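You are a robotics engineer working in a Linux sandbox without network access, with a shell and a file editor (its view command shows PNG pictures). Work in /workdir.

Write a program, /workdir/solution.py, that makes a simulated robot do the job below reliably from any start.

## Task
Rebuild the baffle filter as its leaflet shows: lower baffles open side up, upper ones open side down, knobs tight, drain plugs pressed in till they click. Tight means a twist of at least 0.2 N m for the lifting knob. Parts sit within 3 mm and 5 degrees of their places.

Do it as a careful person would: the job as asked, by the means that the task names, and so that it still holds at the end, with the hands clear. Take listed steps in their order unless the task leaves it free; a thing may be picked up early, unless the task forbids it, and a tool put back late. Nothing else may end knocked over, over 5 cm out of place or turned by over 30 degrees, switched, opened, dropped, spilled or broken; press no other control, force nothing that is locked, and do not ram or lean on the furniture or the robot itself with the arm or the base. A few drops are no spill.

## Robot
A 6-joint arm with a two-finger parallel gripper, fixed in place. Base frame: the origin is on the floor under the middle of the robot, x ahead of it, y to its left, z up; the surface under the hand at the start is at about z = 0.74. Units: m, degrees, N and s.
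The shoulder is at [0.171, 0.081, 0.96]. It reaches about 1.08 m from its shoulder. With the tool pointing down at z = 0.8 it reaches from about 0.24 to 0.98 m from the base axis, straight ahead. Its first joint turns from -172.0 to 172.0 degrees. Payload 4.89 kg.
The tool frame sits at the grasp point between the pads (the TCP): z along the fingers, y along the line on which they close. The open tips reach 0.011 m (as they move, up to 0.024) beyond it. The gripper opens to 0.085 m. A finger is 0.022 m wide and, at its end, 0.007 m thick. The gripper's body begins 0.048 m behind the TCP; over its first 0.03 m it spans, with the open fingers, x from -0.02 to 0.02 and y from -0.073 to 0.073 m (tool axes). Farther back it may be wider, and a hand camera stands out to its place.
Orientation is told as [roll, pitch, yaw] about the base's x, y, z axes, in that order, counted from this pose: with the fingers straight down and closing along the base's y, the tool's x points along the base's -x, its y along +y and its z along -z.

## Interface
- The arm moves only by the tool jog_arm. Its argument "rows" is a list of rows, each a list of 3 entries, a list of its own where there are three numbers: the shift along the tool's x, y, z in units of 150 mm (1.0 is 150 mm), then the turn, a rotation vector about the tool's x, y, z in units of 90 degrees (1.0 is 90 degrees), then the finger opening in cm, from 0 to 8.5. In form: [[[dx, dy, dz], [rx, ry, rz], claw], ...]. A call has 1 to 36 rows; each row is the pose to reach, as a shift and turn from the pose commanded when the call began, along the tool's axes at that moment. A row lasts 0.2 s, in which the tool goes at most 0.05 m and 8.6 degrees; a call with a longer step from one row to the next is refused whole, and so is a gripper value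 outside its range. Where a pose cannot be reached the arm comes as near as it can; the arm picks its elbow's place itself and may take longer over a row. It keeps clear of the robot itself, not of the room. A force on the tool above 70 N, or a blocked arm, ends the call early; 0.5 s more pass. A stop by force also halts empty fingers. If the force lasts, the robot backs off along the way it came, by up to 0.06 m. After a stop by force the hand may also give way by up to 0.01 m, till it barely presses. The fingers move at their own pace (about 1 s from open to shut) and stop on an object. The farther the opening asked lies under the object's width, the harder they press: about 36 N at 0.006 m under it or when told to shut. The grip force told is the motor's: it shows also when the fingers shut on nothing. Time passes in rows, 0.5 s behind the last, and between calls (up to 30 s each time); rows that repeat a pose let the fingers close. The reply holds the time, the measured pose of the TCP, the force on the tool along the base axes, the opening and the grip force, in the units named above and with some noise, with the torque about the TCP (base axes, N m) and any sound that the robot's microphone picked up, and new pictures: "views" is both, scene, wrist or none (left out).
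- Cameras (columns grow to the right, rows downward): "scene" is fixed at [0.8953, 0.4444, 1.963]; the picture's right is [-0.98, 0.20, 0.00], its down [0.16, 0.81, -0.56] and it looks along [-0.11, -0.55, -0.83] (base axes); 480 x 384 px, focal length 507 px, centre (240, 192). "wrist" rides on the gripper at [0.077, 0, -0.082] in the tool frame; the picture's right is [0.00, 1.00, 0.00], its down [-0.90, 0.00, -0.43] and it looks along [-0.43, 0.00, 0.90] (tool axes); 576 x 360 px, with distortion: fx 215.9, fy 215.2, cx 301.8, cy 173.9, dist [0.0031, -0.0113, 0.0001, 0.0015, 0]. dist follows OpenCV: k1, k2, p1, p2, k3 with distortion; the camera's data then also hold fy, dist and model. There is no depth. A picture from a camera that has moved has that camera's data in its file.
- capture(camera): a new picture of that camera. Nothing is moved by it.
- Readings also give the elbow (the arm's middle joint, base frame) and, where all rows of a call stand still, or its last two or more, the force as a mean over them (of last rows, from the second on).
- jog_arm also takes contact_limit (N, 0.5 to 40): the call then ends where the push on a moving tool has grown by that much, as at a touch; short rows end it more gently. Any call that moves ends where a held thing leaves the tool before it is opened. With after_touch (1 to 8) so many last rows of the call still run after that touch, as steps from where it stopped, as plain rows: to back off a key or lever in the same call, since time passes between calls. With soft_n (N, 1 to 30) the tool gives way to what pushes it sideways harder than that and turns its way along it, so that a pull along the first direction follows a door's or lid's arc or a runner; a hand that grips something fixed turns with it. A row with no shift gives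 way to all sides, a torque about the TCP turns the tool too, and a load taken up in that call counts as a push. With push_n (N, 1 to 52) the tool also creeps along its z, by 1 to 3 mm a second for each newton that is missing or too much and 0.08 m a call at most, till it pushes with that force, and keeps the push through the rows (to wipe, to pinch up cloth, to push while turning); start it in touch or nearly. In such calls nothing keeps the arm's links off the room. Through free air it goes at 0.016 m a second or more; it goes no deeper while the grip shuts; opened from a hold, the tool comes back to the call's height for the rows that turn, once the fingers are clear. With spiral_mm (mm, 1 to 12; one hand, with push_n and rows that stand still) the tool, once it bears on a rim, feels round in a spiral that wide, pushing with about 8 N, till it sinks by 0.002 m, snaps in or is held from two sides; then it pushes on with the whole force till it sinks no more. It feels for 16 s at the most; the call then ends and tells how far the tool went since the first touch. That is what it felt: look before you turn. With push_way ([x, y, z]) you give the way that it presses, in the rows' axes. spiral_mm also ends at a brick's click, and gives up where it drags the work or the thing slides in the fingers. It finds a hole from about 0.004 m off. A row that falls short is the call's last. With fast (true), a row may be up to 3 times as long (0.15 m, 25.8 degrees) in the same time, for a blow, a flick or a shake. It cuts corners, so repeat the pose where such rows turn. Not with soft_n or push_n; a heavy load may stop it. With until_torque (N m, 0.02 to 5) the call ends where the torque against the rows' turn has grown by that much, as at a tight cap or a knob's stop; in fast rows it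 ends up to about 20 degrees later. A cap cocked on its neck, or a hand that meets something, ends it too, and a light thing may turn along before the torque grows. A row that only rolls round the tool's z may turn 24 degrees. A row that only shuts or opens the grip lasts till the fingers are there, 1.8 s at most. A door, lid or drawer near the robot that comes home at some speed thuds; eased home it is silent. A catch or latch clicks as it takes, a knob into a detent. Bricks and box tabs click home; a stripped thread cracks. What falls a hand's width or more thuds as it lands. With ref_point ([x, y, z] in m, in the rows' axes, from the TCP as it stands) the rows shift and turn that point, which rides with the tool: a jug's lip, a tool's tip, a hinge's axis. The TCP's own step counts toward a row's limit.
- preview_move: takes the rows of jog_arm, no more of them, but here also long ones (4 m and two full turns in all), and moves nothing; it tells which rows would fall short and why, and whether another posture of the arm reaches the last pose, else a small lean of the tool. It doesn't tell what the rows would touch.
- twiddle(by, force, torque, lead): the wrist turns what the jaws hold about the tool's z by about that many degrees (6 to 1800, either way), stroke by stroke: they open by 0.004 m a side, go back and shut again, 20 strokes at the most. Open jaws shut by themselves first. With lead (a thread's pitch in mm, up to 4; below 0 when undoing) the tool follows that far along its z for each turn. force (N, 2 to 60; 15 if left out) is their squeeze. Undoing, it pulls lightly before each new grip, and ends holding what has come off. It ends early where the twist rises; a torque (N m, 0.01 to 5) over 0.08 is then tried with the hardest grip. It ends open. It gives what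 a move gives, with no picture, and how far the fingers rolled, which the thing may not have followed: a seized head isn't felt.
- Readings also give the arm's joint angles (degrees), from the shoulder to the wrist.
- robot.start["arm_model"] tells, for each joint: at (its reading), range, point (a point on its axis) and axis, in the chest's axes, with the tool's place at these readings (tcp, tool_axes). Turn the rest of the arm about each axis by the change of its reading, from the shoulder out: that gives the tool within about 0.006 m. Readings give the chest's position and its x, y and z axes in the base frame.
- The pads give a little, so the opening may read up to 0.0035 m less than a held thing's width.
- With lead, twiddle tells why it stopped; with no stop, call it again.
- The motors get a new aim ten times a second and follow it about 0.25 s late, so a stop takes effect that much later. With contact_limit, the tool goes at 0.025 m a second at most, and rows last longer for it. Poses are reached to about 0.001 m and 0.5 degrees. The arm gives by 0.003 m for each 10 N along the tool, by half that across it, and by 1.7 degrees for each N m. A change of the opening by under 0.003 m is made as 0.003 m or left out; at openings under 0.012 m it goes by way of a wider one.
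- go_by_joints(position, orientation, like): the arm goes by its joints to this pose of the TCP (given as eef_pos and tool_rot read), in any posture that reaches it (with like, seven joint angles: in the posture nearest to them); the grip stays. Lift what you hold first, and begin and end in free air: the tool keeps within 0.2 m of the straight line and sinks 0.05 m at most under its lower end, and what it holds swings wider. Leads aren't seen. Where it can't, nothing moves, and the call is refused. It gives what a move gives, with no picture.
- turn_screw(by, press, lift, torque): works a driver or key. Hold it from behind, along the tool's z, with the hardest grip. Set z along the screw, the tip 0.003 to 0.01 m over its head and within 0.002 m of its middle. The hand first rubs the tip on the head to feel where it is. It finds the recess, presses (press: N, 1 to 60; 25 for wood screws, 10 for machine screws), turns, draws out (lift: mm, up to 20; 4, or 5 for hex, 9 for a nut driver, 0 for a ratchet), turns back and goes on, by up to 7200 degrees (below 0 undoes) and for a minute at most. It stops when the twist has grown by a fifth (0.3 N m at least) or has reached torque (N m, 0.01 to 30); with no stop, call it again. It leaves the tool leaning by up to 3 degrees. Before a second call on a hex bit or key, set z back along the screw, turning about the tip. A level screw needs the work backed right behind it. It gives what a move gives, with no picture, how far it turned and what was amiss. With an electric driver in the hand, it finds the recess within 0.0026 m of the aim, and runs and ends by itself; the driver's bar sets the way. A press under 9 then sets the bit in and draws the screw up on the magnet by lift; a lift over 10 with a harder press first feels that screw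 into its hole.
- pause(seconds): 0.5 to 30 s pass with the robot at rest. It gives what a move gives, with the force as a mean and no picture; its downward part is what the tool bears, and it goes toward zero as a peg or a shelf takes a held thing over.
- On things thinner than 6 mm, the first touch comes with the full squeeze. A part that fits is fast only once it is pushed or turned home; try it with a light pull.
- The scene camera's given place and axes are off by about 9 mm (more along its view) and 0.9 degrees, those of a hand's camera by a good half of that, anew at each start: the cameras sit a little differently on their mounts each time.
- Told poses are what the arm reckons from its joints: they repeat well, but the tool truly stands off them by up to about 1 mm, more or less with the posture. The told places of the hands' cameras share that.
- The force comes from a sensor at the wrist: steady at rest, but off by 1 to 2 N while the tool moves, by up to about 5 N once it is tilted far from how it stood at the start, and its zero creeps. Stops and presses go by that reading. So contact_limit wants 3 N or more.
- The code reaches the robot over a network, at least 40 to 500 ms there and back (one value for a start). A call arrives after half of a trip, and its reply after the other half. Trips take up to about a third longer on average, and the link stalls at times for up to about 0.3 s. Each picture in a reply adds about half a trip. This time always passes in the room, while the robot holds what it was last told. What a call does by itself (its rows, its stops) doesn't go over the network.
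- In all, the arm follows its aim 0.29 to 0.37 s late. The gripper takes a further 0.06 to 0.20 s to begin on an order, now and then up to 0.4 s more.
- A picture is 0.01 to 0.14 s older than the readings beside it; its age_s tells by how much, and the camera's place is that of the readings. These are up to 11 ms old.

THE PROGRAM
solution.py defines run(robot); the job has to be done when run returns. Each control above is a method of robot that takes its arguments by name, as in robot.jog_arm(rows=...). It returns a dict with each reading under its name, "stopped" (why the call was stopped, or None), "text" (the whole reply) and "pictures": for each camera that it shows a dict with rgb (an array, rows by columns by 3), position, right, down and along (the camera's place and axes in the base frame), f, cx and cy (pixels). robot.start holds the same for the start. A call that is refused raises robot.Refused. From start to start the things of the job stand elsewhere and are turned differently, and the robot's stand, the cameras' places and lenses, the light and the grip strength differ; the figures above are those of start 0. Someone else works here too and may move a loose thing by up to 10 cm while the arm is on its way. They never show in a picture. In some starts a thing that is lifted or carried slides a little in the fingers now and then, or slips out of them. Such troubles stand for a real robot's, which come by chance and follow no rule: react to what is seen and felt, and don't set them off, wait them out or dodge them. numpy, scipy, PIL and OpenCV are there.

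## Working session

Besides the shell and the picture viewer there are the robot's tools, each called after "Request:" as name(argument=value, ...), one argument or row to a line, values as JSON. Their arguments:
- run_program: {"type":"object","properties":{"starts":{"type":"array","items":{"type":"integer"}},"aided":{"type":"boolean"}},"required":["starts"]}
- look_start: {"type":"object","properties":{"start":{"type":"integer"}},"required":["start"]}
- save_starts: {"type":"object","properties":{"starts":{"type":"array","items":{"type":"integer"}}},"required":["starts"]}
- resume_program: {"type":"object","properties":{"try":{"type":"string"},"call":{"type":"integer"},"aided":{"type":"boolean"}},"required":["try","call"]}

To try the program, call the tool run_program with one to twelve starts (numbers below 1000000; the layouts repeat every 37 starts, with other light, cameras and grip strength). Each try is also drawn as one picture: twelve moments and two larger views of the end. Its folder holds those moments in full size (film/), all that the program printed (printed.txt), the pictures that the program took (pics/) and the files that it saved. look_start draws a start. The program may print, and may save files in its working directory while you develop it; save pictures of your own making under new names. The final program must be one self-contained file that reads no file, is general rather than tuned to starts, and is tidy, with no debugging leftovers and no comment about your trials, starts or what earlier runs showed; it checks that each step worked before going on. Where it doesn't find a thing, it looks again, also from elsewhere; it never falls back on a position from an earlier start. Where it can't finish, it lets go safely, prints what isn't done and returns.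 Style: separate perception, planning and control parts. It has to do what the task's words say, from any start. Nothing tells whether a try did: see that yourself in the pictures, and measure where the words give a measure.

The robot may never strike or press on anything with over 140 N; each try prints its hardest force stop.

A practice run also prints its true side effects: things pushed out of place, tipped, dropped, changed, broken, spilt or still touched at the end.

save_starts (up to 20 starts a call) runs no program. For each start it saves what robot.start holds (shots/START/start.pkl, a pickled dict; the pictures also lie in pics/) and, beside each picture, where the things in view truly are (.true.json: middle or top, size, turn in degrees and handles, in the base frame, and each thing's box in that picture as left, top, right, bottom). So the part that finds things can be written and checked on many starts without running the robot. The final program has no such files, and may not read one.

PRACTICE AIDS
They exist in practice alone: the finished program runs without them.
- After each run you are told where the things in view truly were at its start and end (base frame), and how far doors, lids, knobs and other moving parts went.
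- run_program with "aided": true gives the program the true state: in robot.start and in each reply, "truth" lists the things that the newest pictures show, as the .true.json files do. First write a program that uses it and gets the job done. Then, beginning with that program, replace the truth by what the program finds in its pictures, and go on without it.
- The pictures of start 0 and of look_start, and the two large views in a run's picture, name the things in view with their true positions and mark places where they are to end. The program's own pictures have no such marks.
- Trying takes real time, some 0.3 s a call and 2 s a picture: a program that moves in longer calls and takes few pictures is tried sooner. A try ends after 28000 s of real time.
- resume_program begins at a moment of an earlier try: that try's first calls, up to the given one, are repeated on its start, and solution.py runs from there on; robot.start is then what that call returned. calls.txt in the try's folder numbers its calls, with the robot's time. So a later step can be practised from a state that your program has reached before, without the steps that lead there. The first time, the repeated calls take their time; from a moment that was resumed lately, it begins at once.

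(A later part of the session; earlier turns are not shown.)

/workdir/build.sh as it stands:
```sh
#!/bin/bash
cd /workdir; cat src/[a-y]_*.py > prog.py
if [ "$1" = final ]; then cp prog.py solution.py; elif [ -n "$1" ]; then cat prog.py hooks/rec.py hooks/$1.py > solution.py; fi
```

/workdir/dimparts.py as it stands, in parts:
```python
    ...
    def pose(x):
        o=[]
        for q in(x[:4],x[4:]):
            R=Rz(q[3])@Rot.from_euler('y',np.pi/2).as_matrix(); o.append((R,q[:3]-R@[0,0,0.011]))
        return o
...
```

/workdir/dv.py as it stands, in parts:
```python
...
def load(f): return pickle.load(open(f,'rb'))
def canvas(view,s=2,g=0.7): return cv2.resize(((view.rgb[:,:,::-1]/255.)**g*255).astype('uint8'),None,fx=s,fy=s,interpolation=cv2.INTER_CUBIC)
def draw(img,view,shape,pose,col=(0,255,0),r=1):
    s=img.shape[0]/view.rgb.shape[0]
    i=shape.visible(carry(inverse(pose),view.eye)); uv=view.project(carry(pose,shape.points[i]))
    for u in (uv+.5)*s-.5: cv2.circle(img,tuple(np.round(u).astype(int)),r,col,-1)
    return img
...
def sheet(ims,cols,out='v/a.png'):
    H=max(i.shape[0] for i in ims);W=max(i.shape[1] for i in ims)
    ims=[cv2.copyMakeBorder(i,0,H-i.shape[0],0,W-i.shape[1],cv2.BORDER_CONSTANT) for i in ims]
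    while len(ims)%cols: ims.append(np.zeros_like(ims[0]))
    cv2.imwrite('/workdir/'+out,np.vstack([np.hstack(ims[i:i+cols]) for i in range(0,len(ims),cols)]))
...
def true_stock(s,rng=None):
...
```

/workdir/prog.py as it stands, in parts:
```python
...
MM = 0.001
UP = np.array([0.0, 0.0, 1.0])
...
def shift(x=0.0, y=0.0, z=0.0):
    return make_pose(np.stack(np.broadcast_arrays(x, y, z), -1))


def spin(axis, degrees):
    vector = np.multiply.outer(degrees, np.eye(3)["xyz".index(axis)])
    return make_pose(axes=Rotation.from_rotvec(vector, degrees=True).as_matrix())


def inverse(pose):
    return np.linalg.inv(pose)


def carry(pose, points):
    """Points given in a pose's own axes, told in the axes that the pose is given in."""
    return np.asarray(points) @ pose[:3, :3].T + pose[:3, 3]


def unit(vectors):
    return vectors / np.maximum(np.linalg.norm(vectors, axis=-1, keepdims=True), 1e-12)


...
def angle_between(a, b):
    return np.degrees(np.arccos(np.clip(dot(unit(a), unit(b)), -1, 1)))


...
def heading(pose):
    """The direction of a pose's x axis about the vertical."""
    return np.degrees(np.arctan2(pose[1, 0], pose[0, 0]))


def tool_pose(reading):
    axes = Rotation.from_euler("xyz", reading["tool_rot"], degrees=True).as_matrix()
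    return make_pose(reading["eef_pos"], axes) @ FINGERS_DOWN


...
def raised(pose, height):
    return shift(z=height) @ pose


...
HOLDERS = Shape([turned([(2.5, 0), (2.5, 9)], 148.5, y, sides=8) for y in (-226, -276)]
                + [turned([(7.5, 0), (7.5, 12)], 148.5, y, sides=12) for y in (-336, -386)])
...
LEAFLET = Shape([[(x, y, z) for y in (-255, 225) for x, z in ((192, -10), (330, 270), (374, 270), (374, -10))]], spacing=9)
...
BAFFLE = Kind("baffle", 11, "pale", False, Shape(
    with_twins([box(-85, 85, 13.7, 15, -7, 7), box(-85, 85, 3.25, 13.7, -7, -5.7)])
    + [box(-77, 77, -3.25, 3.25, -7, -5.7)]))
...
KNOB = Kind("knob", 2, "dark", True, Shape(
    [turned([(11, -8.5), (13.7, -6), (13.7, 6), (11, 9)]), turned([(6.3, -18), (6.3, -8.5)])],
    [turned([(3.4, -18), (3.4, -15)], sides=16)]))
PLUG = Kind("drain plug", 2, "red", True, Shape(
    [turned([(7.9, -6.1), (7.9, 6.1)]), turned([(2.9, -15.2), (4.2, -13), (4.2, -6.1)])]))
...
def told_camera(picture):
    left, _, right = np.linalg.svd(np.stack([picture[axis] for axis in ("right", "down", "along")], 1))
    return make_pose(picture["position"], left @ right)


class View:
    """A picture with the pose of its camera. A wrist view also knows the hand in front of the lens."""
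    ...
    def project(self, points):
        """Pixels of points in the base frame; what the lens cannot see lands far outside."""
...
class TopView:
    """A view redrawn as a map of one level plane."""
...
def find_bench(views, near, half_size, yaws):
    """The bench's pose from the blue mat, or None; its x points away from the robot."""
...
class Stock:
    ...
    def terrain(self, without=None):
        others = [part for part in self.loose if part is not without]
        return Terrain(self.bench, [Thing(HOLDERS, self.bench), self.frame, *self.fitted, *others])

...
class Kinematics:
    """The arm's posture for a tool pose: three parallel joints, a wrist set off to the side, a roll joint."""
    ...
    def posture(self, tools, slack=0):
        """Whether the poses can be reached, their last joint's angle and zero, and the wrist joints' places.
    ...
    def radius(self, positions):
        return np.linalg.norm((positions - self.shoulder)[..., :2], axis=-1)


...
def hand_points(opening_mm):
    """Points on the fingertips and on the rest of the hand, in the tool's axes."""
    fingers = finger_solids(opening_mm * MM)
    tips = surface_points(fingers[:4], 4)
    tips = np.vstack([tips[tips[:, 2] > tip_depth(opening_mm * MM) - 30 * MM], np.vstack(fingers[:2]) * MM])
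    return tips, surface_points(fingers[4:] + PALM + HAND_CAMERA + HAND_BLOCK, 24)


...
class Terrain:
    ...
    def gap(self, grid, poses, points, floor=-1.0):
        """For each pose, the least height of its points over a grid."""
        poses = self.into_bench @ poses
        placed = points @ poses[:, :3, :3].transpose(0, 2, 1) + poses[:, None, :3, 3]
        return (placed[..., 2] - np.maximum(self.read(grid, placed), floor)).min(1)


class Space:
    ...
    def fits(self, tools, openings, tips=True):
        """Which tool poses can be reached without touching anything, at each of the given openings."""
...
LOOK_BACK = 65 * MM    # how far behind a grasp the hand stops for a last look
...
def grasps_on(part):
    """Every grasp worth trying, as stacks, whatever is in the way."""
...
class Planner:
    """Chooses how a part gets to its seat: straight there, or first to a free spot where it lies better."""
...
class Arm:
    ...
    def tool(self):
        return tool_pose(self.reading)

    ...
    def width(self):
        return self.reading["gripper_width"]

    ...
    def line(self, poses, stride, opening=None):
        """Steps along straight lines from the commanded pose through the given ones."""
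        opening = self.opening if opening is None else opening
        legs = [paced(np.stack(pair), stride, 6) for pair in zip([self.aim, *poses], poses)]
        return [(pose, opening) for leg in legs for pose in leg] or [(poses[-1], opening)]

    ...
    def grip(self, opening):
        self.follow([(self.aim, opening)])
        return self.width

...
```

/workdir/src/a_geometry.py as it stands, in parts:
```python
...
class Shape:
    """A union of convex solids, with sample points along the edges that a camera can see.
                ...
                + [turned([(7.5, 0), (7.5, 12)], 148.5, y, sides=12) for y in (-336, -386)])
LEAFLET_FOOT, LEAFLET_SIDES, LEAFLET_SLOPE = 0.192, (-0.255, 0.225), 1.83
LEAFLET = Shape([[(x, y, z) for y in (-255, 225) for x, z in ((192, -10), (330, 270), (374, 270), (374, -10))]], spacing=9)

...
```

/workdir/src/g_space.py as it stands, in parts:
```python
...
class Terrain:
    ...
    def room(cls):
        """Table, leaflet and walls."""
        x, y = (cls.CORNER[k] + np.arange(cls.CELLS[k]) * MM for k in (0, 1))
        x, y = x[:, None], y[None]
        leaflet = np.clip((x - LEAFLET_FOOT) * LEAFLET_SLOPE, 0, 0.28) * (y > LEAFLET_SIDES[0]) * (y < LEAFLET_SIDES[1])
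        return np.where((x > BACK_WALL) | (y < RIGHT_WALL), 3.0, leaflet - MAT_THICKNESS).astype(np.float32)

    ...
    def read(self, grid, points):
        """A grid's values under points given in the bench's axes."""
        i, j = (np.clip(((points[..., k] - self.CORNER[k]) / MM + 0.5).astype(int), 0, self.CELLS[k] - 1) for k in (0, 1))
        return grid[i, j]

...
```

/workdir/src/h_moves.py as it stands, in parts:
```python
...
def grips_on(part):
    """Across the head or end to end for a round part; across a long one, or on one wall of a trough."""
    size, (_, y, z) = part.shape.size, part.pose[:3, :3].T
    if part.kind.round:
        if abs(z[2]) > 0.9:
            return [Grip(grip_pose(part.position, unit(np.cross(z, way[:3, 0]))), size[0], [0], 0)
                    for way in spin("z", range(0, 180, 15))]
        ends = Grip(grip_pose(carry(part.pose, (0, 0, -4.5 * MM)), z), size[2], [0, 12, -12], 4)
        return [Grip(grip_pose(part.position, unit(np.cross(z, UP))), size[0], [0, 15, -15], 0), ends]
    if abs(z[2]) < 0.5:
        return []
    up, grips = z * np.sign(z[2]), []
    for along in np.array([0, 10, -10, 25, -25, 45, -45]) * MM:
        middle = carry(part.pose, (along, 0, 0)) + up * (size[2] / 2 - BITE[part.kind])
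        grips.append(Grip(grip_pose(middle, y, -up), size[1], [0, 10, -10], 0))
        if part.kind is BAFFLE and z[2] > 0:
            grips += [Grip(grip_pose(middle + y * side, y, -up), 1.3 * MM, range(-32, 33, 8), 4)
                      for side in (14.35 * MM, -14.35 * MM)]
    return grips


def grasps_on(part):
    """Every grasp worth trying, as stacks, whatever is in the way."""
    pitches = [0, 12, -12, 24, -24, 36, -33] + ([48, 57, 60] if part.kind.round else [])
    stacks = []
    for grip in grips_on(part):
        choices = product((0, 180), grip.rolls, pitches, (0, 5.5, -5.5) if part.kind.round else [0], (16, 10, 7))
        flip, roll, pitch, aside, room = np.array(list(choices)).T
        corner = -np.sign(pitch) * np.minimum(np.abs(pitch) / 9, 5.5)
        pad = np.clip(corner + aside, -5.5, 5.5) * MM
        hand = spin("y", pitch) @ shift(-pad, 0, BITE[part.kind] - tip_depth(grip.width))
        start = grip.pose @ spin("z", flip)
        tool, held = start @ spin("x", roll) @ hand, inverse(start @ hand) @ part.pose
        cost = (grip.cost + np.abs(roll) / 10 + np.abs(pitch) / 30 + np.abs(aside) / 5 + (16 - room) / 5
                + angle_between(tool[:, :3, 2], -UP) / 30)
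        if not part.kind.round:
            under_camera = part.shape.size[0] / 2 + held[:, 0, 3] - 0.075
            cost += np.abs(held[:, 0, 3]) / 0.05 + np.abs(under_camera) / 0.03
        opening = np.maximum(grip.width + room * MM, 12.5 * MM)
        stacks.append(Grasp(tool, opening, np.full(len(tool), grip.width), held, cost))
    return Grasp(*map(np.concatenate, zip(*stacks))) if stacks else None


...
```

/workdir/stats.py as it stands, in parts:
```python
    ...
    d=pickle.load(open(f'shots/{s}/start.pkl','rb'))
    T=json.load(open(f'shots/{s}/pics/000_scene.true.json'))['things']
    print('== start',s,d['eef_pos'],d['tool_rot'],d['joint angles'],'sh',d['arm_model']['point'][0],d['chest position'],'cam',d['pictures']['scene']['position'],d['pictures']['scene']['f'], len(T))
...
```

```bash
cd /workdir && export OMP_NUM_THREADS=1 OPENBLAS_NUM_THREADS=1 && cat > tq.py <<'EOF'
from dv import *
def why(s,sel):
    st=true_stock(s); r=load(f'shots/{s}/start.pkl'); kin=Kinematics(r); here=tool_pose(r)
    for p in sel(st,kin):
        pl=Planner(kin,st,here); free=pl.without(p); every=grasps_on(p)
        print(s,p.kind.name,'bench',carry(inverse(st.bench),p.position)*1000,'radius',kin.radius(p.position),'z',p.pose[:3,2])
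        reach=kin.posture(every.tool).reachable; print(' all',len(reach),'reach',reach.sum())
        idx=np.flatnonzero(reach)
        res=[]
        for op,w in set(zip(every.opening[idx],every.width[idx])):
            a=idx[(every.opening[idx]==op)&(every.width[idx]==w)]; t=every.tool[a]
            c=[free.fits(t,[w]),pl.crowded.fits(t,[op]),pl.crowded.fits(t@shift(z=-LOOK_BACK),[op]),pl.crowded.fits(t@shift(z=-LOOK_BACK/2),[op]),kin.posture(raised(t,0.04),slack=1).reachable]
            good=np.all(c,0); lean=angle_between(t[:,:3,2],-UP)
            print('  op',round(op*1000),'w',round(w*1000),len(a),[int(x.sum()) for x in c],good.sum(),'leans',sorted(set(np.round(lean[good]).astype(int))))
why(0,lambda st,kin:[max([p for p in st.loose if p.kind is BAFFLE],key=lambda p:kin.radius(p.position))])
why(8,lambda st,kin:[p for p in st.loose if p.kind is KNOB and p.pose[2,2]<0])
for s in (7,19,22,26): why(s,lambda st,kin:[p for p in st.loose if p.kind is PLUG])
for s in (1,16): why(s,lambda st,kin:[p for p in st.loose if p.kind is KNOB])
EOF
python3 tq.py
```

```text
0 baffle bench [176.2095 342.6186   7.    ] radius 1.0682359336775746 z [0. 0. 1.]
 all 6174 reach 0
8 knob bench [ 187.3 -511.    -1.5] radius 0.8454736069209967 z [ 0. -0. -1.]
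 all 2160 reach 1476
  op 37 w 27 492 [34, 69, 185, 172, 492] 32 leans [np.int64(12), np.int64(24)]
  op 34 w 27 492 [34, 63, 185, 172, 492] 32 leans [np.int64(12), np.int64(24)]
  op 43 w 27 492 [34, 123, 185, 172, 492] 32 leans [np.int64(12), np.int64(24)]
7 drain plug bench [ 193.6906 -240.7202   -2.    ] radius 0.7821046106911191 z [0.309  0.9511 0.    ]
 all 1080 reach 729
  op 28 w 21 63 [0, 0, 38, 29, 63] 0 leans []
  op 23 w 16 180 [0, 0, 77, 42, 180] 0 leans []
  op 37 w 21 63 [0, 0, 38, 29, 63] 0 leans []
  op 32 w 16 180 [0, 0, 75, 33, 180] 0 leans []
  op 31 w 21 63 [0, 0, 38, 30, 63] 0 leans []
  op 26 w 16 180 [0, 0, 77, 36, 180] 0 leans []
19 drain plug bench [ 138.6411 -408.6747    8.    ] radius 0.9326269140072112 z [ 0.309  -0.9511  0.    ]
 all 1080 reach 264
  op 28 w 21 49 [0, 0, 28, 33, 49] 0 leans []
  op 23 w 16 39 [5, 0, 34, 27, 39] 0 leans []
  op 37 w 21 49 [0, 0, 28, 33, 49] 0 leans []
  op 32 w 16 39 [5, 0, 34, 27, 39] 0 leans []
  op 31 w 21 49 [0, 0, 28, 33, 49] 0 leans []
  op 26 w 16 39 [5, 0, 34, 27, 39] 0 leans []
22 drain plug bench [  80.2015 -449.9882   -0.6857] radius 0.8925677544461517 z [-0.0324 -0.9266 -0.3746]
 all 1080 reach 372
  op 28 w 21 39 [0, 0, 0, 0, 39] 0 leans []
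  op 23 w 16 85 [0, 0, 74, 66, 85] 0 leans []
  op 37 w 21 39 [0, 0, 0, 0, 39] 0 leans []
  op 32 w 16 85 [0, 0, 74, 66, 85] 0 leans []
  op 31 w 21 39 [0, 0, 0, 0, 39] 0 leans []
  op 26 w 16 85 [0, 0, 74, 66, 85] 0 leans []
26 drain plug bench [ 194.7609 -257.7714   -2.    ] radius 0.8354508728077815 z [-0.342   0.9397  0.    ]
 all 1080 reach 744
  op 28 w 21 119 [0, 0, 88, 61, 119] 0 leans []
  op 23 w 16 129 [0, 0, 83, 44, 129] 0 leans []
  op 37 w 21 119 [0, 0, 88, 55, 119] 0 leans []
  op 32 w 16 129 [0, 0, 73, 37, 129] 0 leans []
  op 31 w 21 119 [0, 0, 88, 61, 119] 0 leans []
  op 26 w 16 129 [0, 0, 77, 37, 129] 0 leans []
1 knob bench [ 108.1858 -160.1343   17.5   ] radius 0.8076893028881836 z [0. 0. 1.]
 all 2160 reach 1641
  op 37 w 27 547 [472, 474, 508, 507, 547] 453 leans [np.int64(0), np.int64(12), np.int64(24), np.int64(33), np.int64(36), np.int64(48), np.int64(57), np.int64(60)]
  op 34 w 27 547 [472, 474, 508, 507, 547] 453 leans [np.int64(0), np.int64(12), np.int64(24), np.int64(33), np.int64(36), np.int64(48), np.int64(57), np.int64(60)]
  op 43 w 27 547 [472, 472, 508, 507, 547] 453 leans [np.int64(0), np.int64(12), np.int64(24), np.int64(33), np.int64(36), np.int64(48), np.int64(57), np.int64(60)]
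1 knob bench [ 148.4909 -419.6425   17.5   ] radius 0.9173919609414506 z [0. 0. 1.]
 all 2160 reach 918
  op 37 w 27 306 [242, 190, 230, 233, 306] 165 leans [np.int64(12), np.int64(24), np.int64(33), np.int64(36), np.int64(48), np.int64(57), np.int64(60)]
  op 34 w 27 306 [242, 194, 230, 233, 306] 169 leans [np.int64(12), np.int64(24), np.int64(33), np.int64(36), np.int64(48), np.int64(57), np.int64(60)]
  op 43 w 27 306 [242, 192, 230, 233, 306] 158 leans [np.int64(12), np.int64(24), np.int64(33), np.int64(36), np.int64(48), np.int64(57), np.int64(60)]
16 knob bench [ 149.4809 -200.2979   17.5   ] radius 0.9036280484801255 z [0. 0. 1.]
 all 2160 reach 1128
  op 37 w 27 376 [314, 304, 347, 358, 376] 278 leans [np.int64(0), np.int64(12), np.int64(24), np.int64(33), np.int64(36), np.int64(48), np.int64(57), np.int64(60)]
  op 34 w 27 376 [314, 302, 347, 358, 376] 276 leans [np.int64(0), np.int64(12), np.int64(24), np.int64(33), np.int64(36), np.int64(48), np.int64(57), np.int64(60)]
  op 43 w 27 376 [314, 311, 347, 358, 376] 283 leans [np.int64(0), np.int64(12), np.int64(24), np.int64(33), np.int64(36), np.int64(48), np.int64(57), np.int64(60)]
16 knob bench [ 189.7859 -270.3015    7.5   ] radius 0.9568852857056586 z [0. 0. 1.]
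 all 2160 reach 549
  op 37 w 27 183 [4, 4, 182, 139, 183] 2 leans [np.int64(48)]
  op 34 w 27 183 [4, 6, 182, 146, 183] 3 leans [np.int64(36), np.int64(48)]
  op 43 w 27 183 [4, 9, 182, 139, 183] 0 leans []
```

```bash
cd /workdir && export OMP_NUM_THREADS=1 OPENBLAS_NUM_THREADS=1 && cat > tq.py <<'EOF'
from dv import *
rows=[]
for s in range(37):
    st=true_stock(s); r=load(f'shots/{s}/start.pkl'); kin=Kinematics(r)
    ps=sorted([p for p in st.loose if p.kind is BAFFLE],key=lambda p:-kin.radius(p.position))
    p=ps[0]; d=unit((p.position-kin.shoulder)*(1,1,0))
    rows.append((kin.radius(p.position),s,np.round(carry(inverse(st.bench),p.position)*1000),round(angle_between(d,p.pose[:3,0]*np.sign(d@p.pose[:3,0]))),round(heading(st.bench)),kin.shoulder,round(kin.radius(ps[1].position),3),round(angle_between(p.pose[:3,2],UP))))
for r in sorted(rows,key=lambda r:-r[0])[:16]: print(*r)
EOF
python3 tq.py; cat shots/0/pics/000_scene.true.json | python3 -c "
import json,sys
for t in json.load(sys.stdin)['things']: print(t['name'],t['centre'],t['yaw'],t['tilt'])"
```

```text
1.0682359336775746 0 [176. 343.   7.] 80 -45 [0.0599 0.     0.96  ] 0.972 0
1.0499282118316473 24 [194. 373.   5.] 21 -45 [ 0.0599 -0.0002  0.9599] 0.924 7
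1.049210188665741 4 [174. 439.   7.] 82 -45 [0.0599 0.0001 0.96  ] 0.904 0
1.0445081186855372 2 [196. 356.   3.] 53 -45 [ 0.06   -0.0001  0.9599] 0.924 13
1.0311418331151152 21 [180. 348.   7.] 61 -45 [0.0602 0.0002 0.9599] 0.93 0
1.0273359917767897 29 [190. 374.   5.] 87 -45 [ 0.06   -0.0002  0.9601] 0.904 9
1.0234490900870448 34 [178. 394.   7.] 46 -45 [0.06   0.0002 0.9599] 0.904 0
1.0231512156079374 3 [178. 345.   7.] 82 -45 [0.0599 0.     0.9601] 0.925 0
1.0078342175179407 27 [178. 358.   7.] 35 -45 [ 0.06   -0.0001  0.9599] 0.904 0
0.9792979219828867 19 [150. 300.   7.] 66 -45 [0.0599 0.0001 0.96  ] 0.925 0
0.979098381165039 22 [150. 300.   7.] 66 -45 [ 0.06   -0.0002  0.96  ] 0.958 0
0.9790754873859319 13 [150. 300.   7.] 66 -45 [0.0601 0.     0.9599] 0.924 0
0.971568427852614 26 [195. 426.   2.] 74 0 [ 0.06   -0.0001  0.96  ] 0.796 19
0.9592953716139778 12 [150. 300.   7.] 68 -45 [ 0.06   -0.0001  0.9599] 0.909 0
0.9591119069222318 16 [150. 300.   7.] 68 -45 [ 0.0602 -0.0001  0.96  ] 0.904 0
0.9566775841421183 9 [151. 300.   7.] 62 -45 [0.06 0.   0.96] 0.904 0
baffle [0.875, -0.009, 0.757] 143.0 0
baffle [0.851, -0.121, 0.757] 130.0 0
baffle [0.923, -0.139, 0.757] 128.0 0
baffle [0.962, -0.191, 0.757] -45.0 0
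baffle [1.004, -0.233, 0.757] -45.0 0
baffle [1.095, -0.264, 0.757] -24.0 0
baffle [0.41, -0.488, 0.757] 135.0 180
baffle [0.453, -0.53, 0.757] 135.0 180
baffle [0.495, -0.573, 0.757] 135.0 180
baffle [0.537, -0.615, 0.757] 135.0 180
baffle [0.58, -0.658, 0.757] 135.0 180
keeper bar [0.788, -0.441, 0.755] -135.0 0
keeper bar [0.832, -0.485, 0.755] 45.0 0
lifting knob [0.674, -0.646, 0.763] -135.0 0
lifting knob [0.637, -0.682, 0.763] -135.0 0
drain plug [0.434, -0.713, 0.758] 143.0 88
```

View /workdir/start0/pics/000_scene.png

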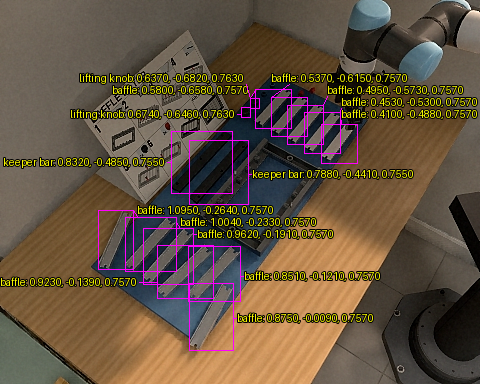

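```bash
cd /workdir && export OMP_NUM_THREADS=1 OPENBLAS_NUM_THREADS=1 && cat > tq.py <<'EOF'
from dv import *
ims=[]
for s in (7,26,16,19,22,8):
    r=load(f'shots/{s}/start.pkl'); pic=r['pictures']['scene']; v=View(pic,told_camera(pic))
    b=find_bench([v],shift(0.55,0,0.75),(0.7,1.1),range(0,180,3))
    st=true_stock(s)
    im=canvas(v,6)
    draw(im,v,LEAFLET,b,(0,255,0),1); draw(im,v,HOLDERS,b,(255,255,0),1)
    u=(v.project(carry(b,(0.15,-0.36,0)))+.5)*6
    ims.append(cv2.getRectSubPix(im,(620,620),(float(u[0]),float(u[1]))))
sheet(ims,3)
for s in range(37):
    st=true_stock(s)
    print(s,[np.round(carry(inverse(st.bench),p.position)*1000).astype(int).tolist() for p in st.loose if p.kind.round and carry(inverse(st.bench),p.position)[0]>0.175],end=' ')
EOF
python3 tq.py
```

```text
0 [] 1 [] 2 [] 3 [] 4 [] 5 [] 6 [[223, -426, 3]] 7 [[194, -241, -2]] 8 [[187, -511, -1]] 9 [[190, -377, 7]] 10 [] 11 [[232, -290, -1]] 12 [] 13 [] 14 [[191, -382, 7]] 15 [[175, -436, 17], [191, -326, 0]] 16 [[190, -270, 7]] 17 [[225, -397, -1]] 18 [] 19 [] 20 [[176, -431, 8]] 21 [] 22 [] 23 [[193, -305, -2]] 24 [[192, -345, 7], [197, -401, -2]] 25 [] 26 [[192, -314, 7], [195, -258, -2]] 27 [[199, -296, -2]] 28 [[222, -349, -2]] 29 [] 30 [[194, -392, 7]] 31 [] 32 [[255, -294, -1]] 33 [[199, -351, -2]] 34 [] 35 [[195, -278, 7]] 36 [] 
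```

View /workdir/v/a.png

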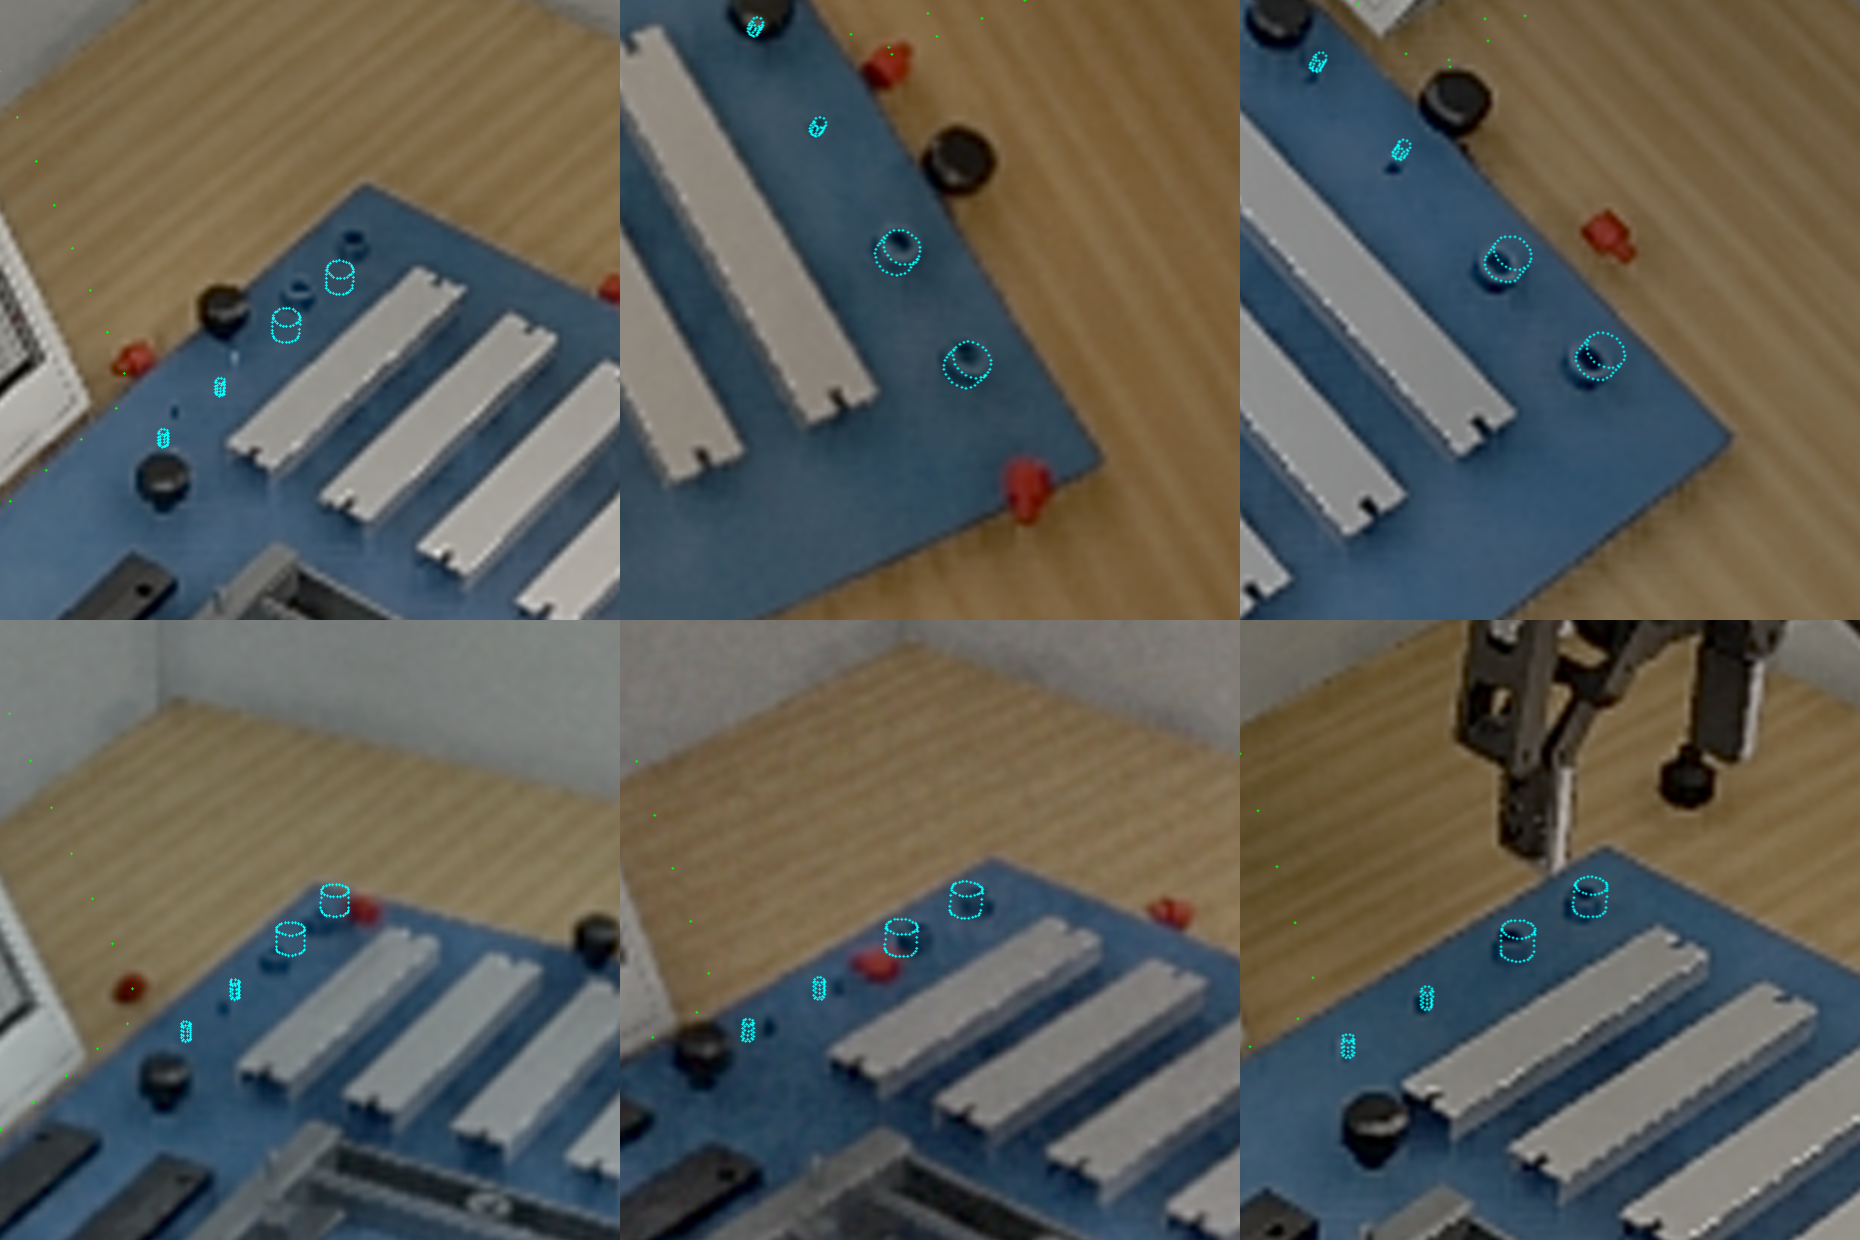

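```bash
cd /workdir && export OMP_NUM_THREADS=1 OPENBLAS_NUM_THREADS=1 && cat > tq.py <<'EOF'
from dv import *
names=set()
for s in range(37):
    J=json.load(open(f'shots/{s}/pics/000_scene.true.json'))
    names|={t['name'] for t in J['things']}
print(names, J.keys())
# leaflet sides from the scene pictures: redraw on the leaflet plane
ims=[]
for s in range(37):
    r=load(f'shots/{s}/start.pkl'); pic=r['pictures']['scene']; v=View(pic,told_camera(pic))
    b=find_bench([v],shift(0.55,0,0.75),(0.7,1.1),range(0,180,3))
    plane=b@shift(0.192,0,-0.01)@spin('y',-np.degrees(np.arctan(1.83)))@shift(0.15,0,0)@spin('z',-90)
    top=TopView(v,plane,(0.32,0.2),2*MM)
    im=np.ascontiguousarray(top.draw(v.rgb[:,:,::-1])[::-1]).astype('uint8')
    for y in (-0.225,0,0.2,0.255): cv2.line(im,(int((y+.32)/.002),0),(int((y+.32)/.002),199),(0,255,0),1)
    cv2.line(im,(0,175),(320,175),(0,255,0),1); cv2.putText(im,str(s),(3,15),0,.5,(0,0,255),2)
    ims.append(im)
sheet(ims[:36],6)
EOF
python3 tq.py
```

```text
{'filter frame', 'baffle', 'drain plug', 'keeper bar', 'lifting knob'} dict_keys(['time_s', 'things'])
```

View /workdir/v/a.png

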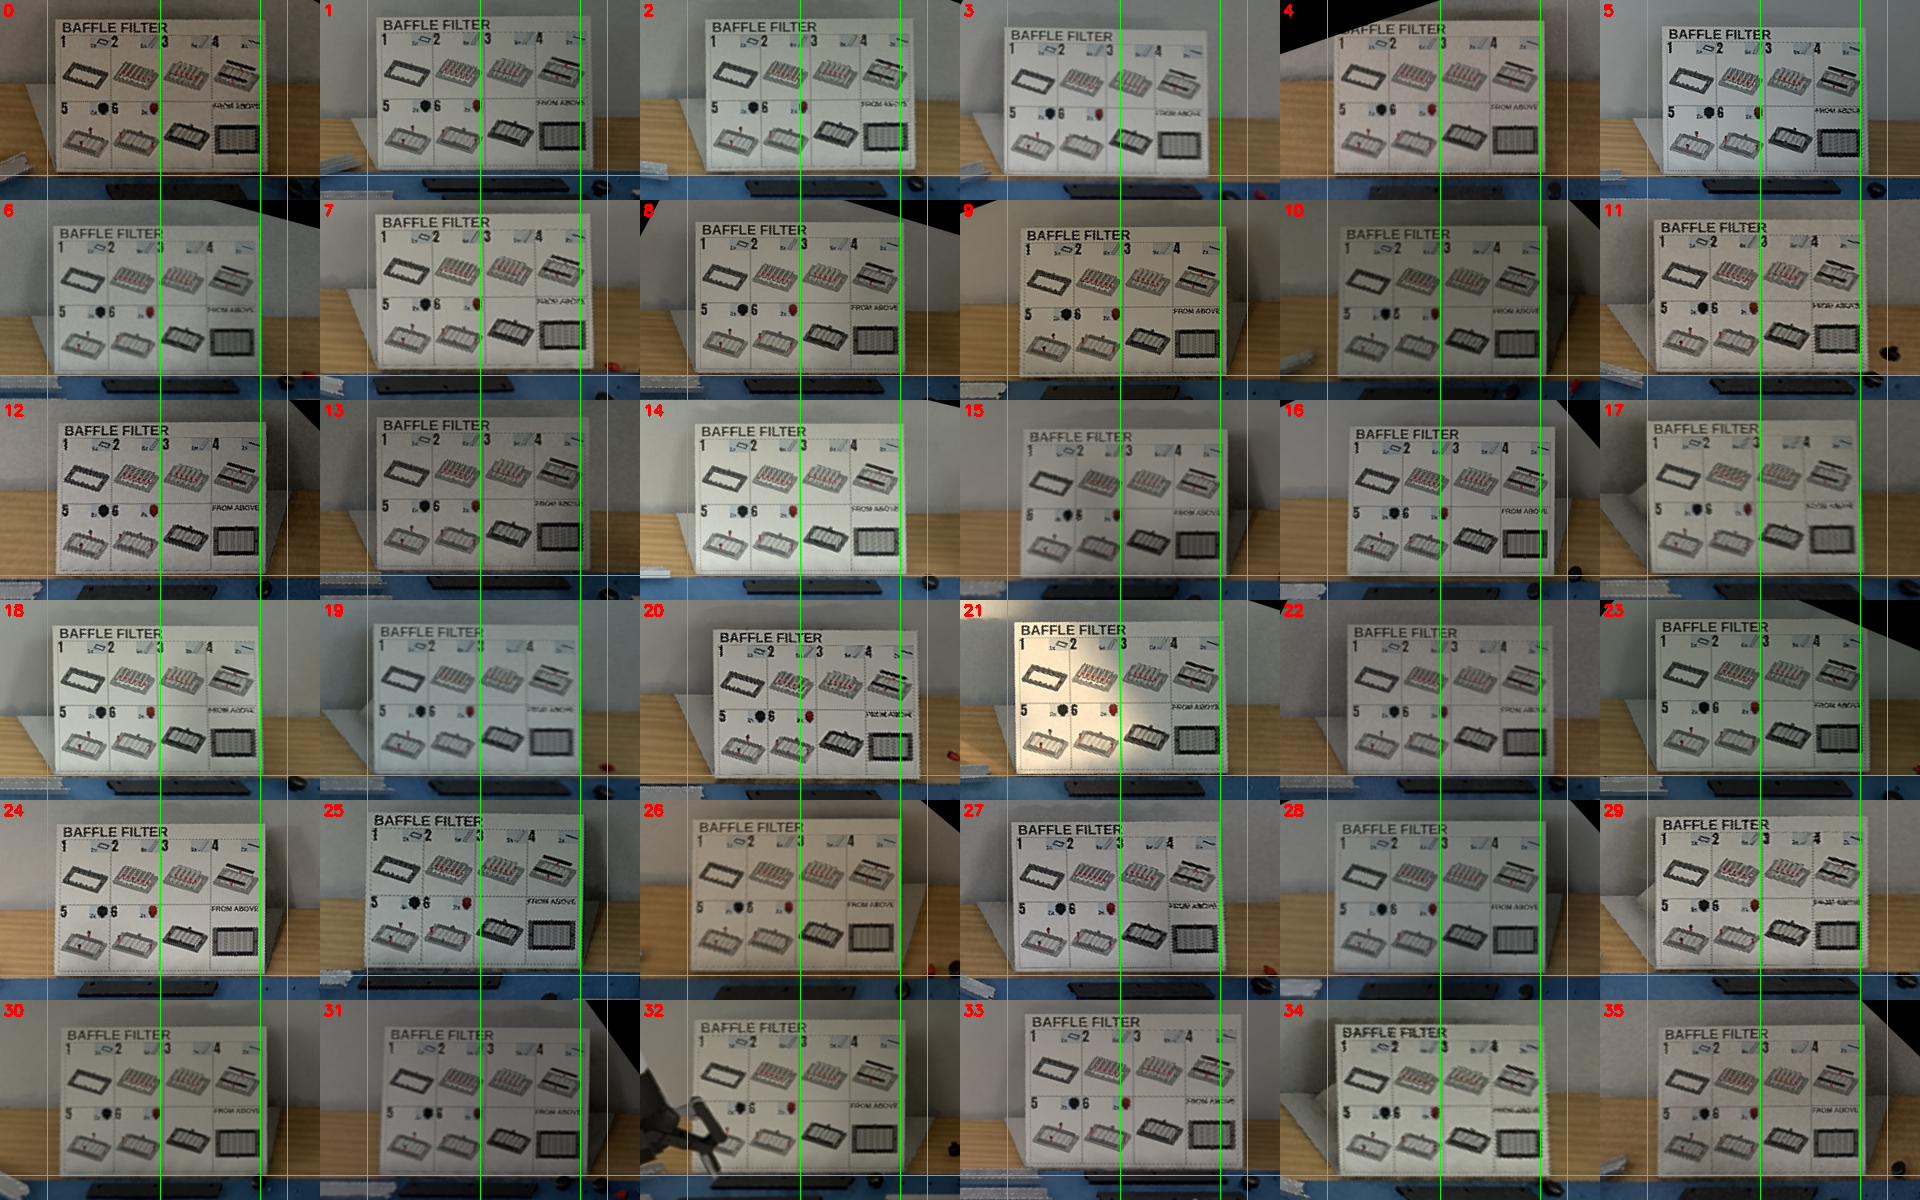

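```bash
cd /workdir && export OMP_NUM_THREADS=1 OPENBLAS_NUM_THREADS=1 && python3 - <<'EOF'
import re
def sub(f,a,b):
    s=open(f).read(); assert s.count(a)==1,(f,a,s.count(a)); open(f,'w').write(s.replace(a,b))
sub('src/a_geometry.py','''LEAFLET_FOOT, LEAFLET_SIDES, LEAFLET_SLOPE = 0.192, (-0.255, 0.225), 1.83
LEAFLET = Shape([[(x, y, z) for y in (-255, 225) for x, z in ((192, -10), (330, 270), (374, 270), (374, -10))]], spacing=9)''',
'''LEAFLET_FOOT, LEAFLET_SIDE, LEAFLET_SLOPE = 0.192, 0.213, 1.83
LEAFLET = Shape([[(x, y, z) for y in (-215, 215) for x, z in ((192, -10), (335, 260), (374, 260), (374, -10))]], spacing=9)''')
sub('src/g_space.py','0, 0.28) * (y > LEAFLET_SIDES[0]) * (y < LEAFLET_SIDES[1])','0, 0.275) * (np.abs(y) < LEAFLET_SIDE)')
sub('src/h_moves.py','size[0], [0, 15, -15], 0), ends]','size[0], [0, 15, -15, 30, -30], 0), ends]')
sub('src/h_moves.py','range(-32, 33, 8), 4)','range(-48, 49, 8), 4)')
sub('src/h_moves.py','''        choices = product((0, 180), grip.rolls, pitches, (0, 5.5, -5.5) if part.kind.round else [0], (16, 10, 7))
        flip, roll, pitch, aside, room = np.array(list(choices)).T
''','''        asides = (0, 5.5, -5.5) if part.kind.round else [0]
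        choices = product((0, 180), grip.rolls, pitches, asides, (0, 1.5, 3), (16, 10, 7))
        flip, roll, pitch, aside, shallow, room = np.array(list(choices)).T
''')
sub('src/h_moves.py','''        start = grip.pose @ spin("z", flip)
''','''        start = grip.pose @ shift(z=-shallow * MM) @ spin("z", flip)
''')
sub('src/h_moves.py','+ (16 - room) / 5\n','+ shallow / 1.5 + (16 - room) / 5\n')
EOF
cat > ed.py <<'EOF'
def sub(f,a,b):
    f='/workdir/src/'+[x for x in __import__('os').listdir('/workdir/src') if x.startswith(f)][0]
    s=open(f).read(); assert s.count(a)==1,(f,a,s.count(a)); open(f,'w').write(s.replace(a,b))
EOF
./build.sh; python3 tp.py 0 1 2 4 7 8 11 14 16 17 19 22 24 26 28 32
```

```text
0: ... ba[12>12 w30+16] ba[16>12 w30+16] NONE(lower baffle 6) ......... dr[57>31 w16+16] - 2s max 0.6
1: ..... ba[8>0 w1+16] ..... ke[0>0 w30+10] .. KN[S 12>12 w27+16] . dr[S 0>0 w16+16] dr[57>33 w16+16] - 2s max 1.4
2: .... ba[12>12 w30+16] ba[S 33>33 w1+16] ......... KN[S 15>16 w27+16] KN[S 48>42 w27+16] . dr[60>30 w16+16] - 2s max 0.7
4: ..... ba[32>0 w1+16] ......... dr[S 0>0 w16+16] dr[57>33 w16+16] - 2s max 1.0
7: ba[7>0 w30+16] .............. NONE(drain plug 1) - 3s max 2.1
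8: .............. NONE(knob 2) dr[S 0>0 w16+16] dr[60>30 w16+16] - 3s max 1.0
11: ..... ba[8>12 w30+16] ........ NONE(knob 2) dr[57>33 w16+16] - 2s max 1.1
14: . ba[11>0 w30+16] ... ba[5>0 w1+16] ......... dr[57>33 w16+16] - 1s max 0.2
16: ba[7>0 w30+16] .... ba[10>0 w30+16] ........ KN[S 12>12 w27+16] . dr[60>30 w16+16] - 1s max 0.1
17: .............. NONE(knob 2) dr[S 0>0 w16+7] dr[60>30 w16+16] - 2s max 0.7
19: .... ba[12>12 w30+16] ba[16>12 w30+16] ......... dr[S 12>0 w21+16] dr[57>33 w16+16] - 2s max 0.6
22: .... ba[10>0 w30+16] ba[16>12 w30+16] ........ KN[S 0>0 w27+16] KN[S 48>42 w27+16] . NONE(drain plug 1) - 2s max 0.6
24: .... ba[12>12 w30+16] ba[S 29>33 w30+16] ......... KN[S 12>12 w27+16] . dr[S 24>0 w21+16] dr[60>30 w16+16] - 2s max 0.5
26: ..... ba[13>0 w1+16] ......... dr[S 12>0 w21+16] dr[60>30 w16+16] - 2s max 0.9
28: ba[9>0 w30+16] ............. NONE(knob 2) dr[57>33 w16+16] - 2s max 0.8
32: ..... ba[10>0 w30+16] ........ NONE(knob 2) dr[S 0>0 w16+16] dr[57>33 w16+16] - 2s max 0.6
```

```bash
cd /workdir && export OMP_NUM_THREADS=1 OPENBLAS_NUM_THREADS=1 && cat > tq.py <<'EOF'
from dv import *
def why(s,sel):
    st=true_stock(s); r=load(f'shots/{s}/start.pkl'); kin=Kinematics(r); here=tool_pose(r)
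    st.loose=[p for p in st.loose if p.kind.round or p in sel(st,kin)]
    for p in sel(st,kin):
        pl=Planner(kin,st,here); free=pl.without(p); every=grasps_on(p)
        print(s,p.kind.name,'bench',carry(inverse(st.bench),p.position)*1000,'radius',kin.radius(p.position),'z',p.pose[:3,2],'low',(carry(p.pose,p.shape.points)[:,2].min()-.74)*1000)
        reach=kin.posture(every.tool).reachable; print(' all',len(reach),'reach',reach.sum())
        idx=np.flatnonzero(reach)
        for op,w in sorted(set(zip(every.opening[idx],every.width[idx])))[:3]:
            a=idx[(every.opening[idx]==op)&(every.width[idx]==w)]; t=every.tool[a]
            c=[free.fits(t,[w]),pl.crowded.fits(t,[op]),pl.crowded.fits(t@shift(z=-LOOK_BACK),[op]),pl.crowded.fits(t@shift(z=-LOOK_BACK/2),[op]),kin.posture(raised(t,0.04),slack=1).reachable]
            good=np.all(c,0); lean=angle_between(t[:,:3,2],-UP)
            tg=free.terrain.gap(free.terrain.tight,t,hand_points(round(op*1000))[0])
            print('  op',round(op*1000),'w',round(w*1000),len(a),[int(x.sum()) for x in c],good.sum(),'leans',sorted(set(np.round(lean[good]).astype(int).tolist())),'best tip gap',round(tg.max()*1000,1),'minlean',round(lean.min()))
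why(0,lambda st,kin:[max([p for p in st.loose if p.kind is BAFFLE],key=lambda p:kin.radius(p.position))])
for s in (8,11): why(s,lambda st,kin:[p for p in st.loose if p.kind is KNOB and p.pose[2,2]<0])
for s in (7,22): why(s,lambda st,kin:[p for p in st.loose if p.kind is PLUG])
EOF
python3 tq.py
```

```text
0 baffle bench [176.2095 342.6186   7.    ] radius 1.0682359336775746 z [0. 0. 1.] low 10.000000000000009
 all 25578 reach 888
  op 12 w 1 592 [404, 0, 592, 588, 592] 0 leans [] best tip gap 9.7 minlean 40
  op 17 w 1 296 [202, 0, 296, 294, 296] 0 leans [] best tip gap 7.9 minlean 40
8 knob bench [ 187.3 -511.    -1.5] radius 0.8454736069209967 z [ 0. -0. -1.] low -0.49999999999994493
 all 6480 reach 4428
  op 34 w 27 1476 [305, 355, 573, 549, 1476] 271 leans [12, 24, 33, 36, 48, 57] best tip gap 6.6 minlean 0
  op 37 w 27 1476 [305, 365, 573, 549, 1476] 271 leans [12, 24, 33, 36, 48, 57] best tip gap 6.9 minlean 0
  op 43 w 27 1476 [305, 425, 573, 549, 1476] 271 leans [12, 24, 33, 36, 48, 57] best tip gap 7.7 minlean 0
11 knob bench [ 232.3 -290.    -1.5] radius 0.8691148658261462 z [-0. -0. -1.] low -0.49999999999994493
 all 6480 reach 4014
  op 34 w 27 1338 [444, 490, 847, 754, 1338] 377 leans [0, 12, 24, 33, 36, 48, 57] best tip gap 6.6 minlean 0
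  op 37 w 27 1338 [444, 493, 847, 754, 1338] 374 leans [0, 12, 24, 33, 36, 48, 57] best tip gap 6.9 minlean 0
  op 43 w 27 1338 [444, 552, 849, 754, 1338] 374 leans [0, 12, 24, 33, 36, 48, 57] best tip gap 7.7 minlean 0
7 drain plug bench [ 193.6906 -240.7202   -2.    ] radius 0.7821046106911191 z [0.309  0.9511 0.    ] low 0.09999999999998899
 all 4320 reach 2889
  op 23 w 16 774 [0, 0, 371, 318, 774] 0 leans [] best tip gap 0.8 minlean 0
  op 26 w 16 774 [0, 0, 374, 316, 774] 0 leans [] best tip gap 1.4 minlean 0
  op 28 w 21 189 [3, 0, 124, 128, 189] 0 leans [] best tip gap 2.4 minlean 0
22 drain plug bench [  80.2015 -449.9882   -0.6857] radius 0.8925677544461517 z [-0.0324 -0.9266 -0.3746] low -0.11633289017065618
 all 4320 reach 1602
  op 23 w 16 417 [0, 0, 331, 310, 417] 0 leans [] best tip gap 2.6 minlean 0
  op 26 w 16 417 [0, 6, 331, 310, 417] 0 leans [] best tip gap 3.0 minlean 0
  op 28 w 21 117 [0, 0, 0, 0, 117] 0 leans [] best tip gap 2.1 minlean 16
```

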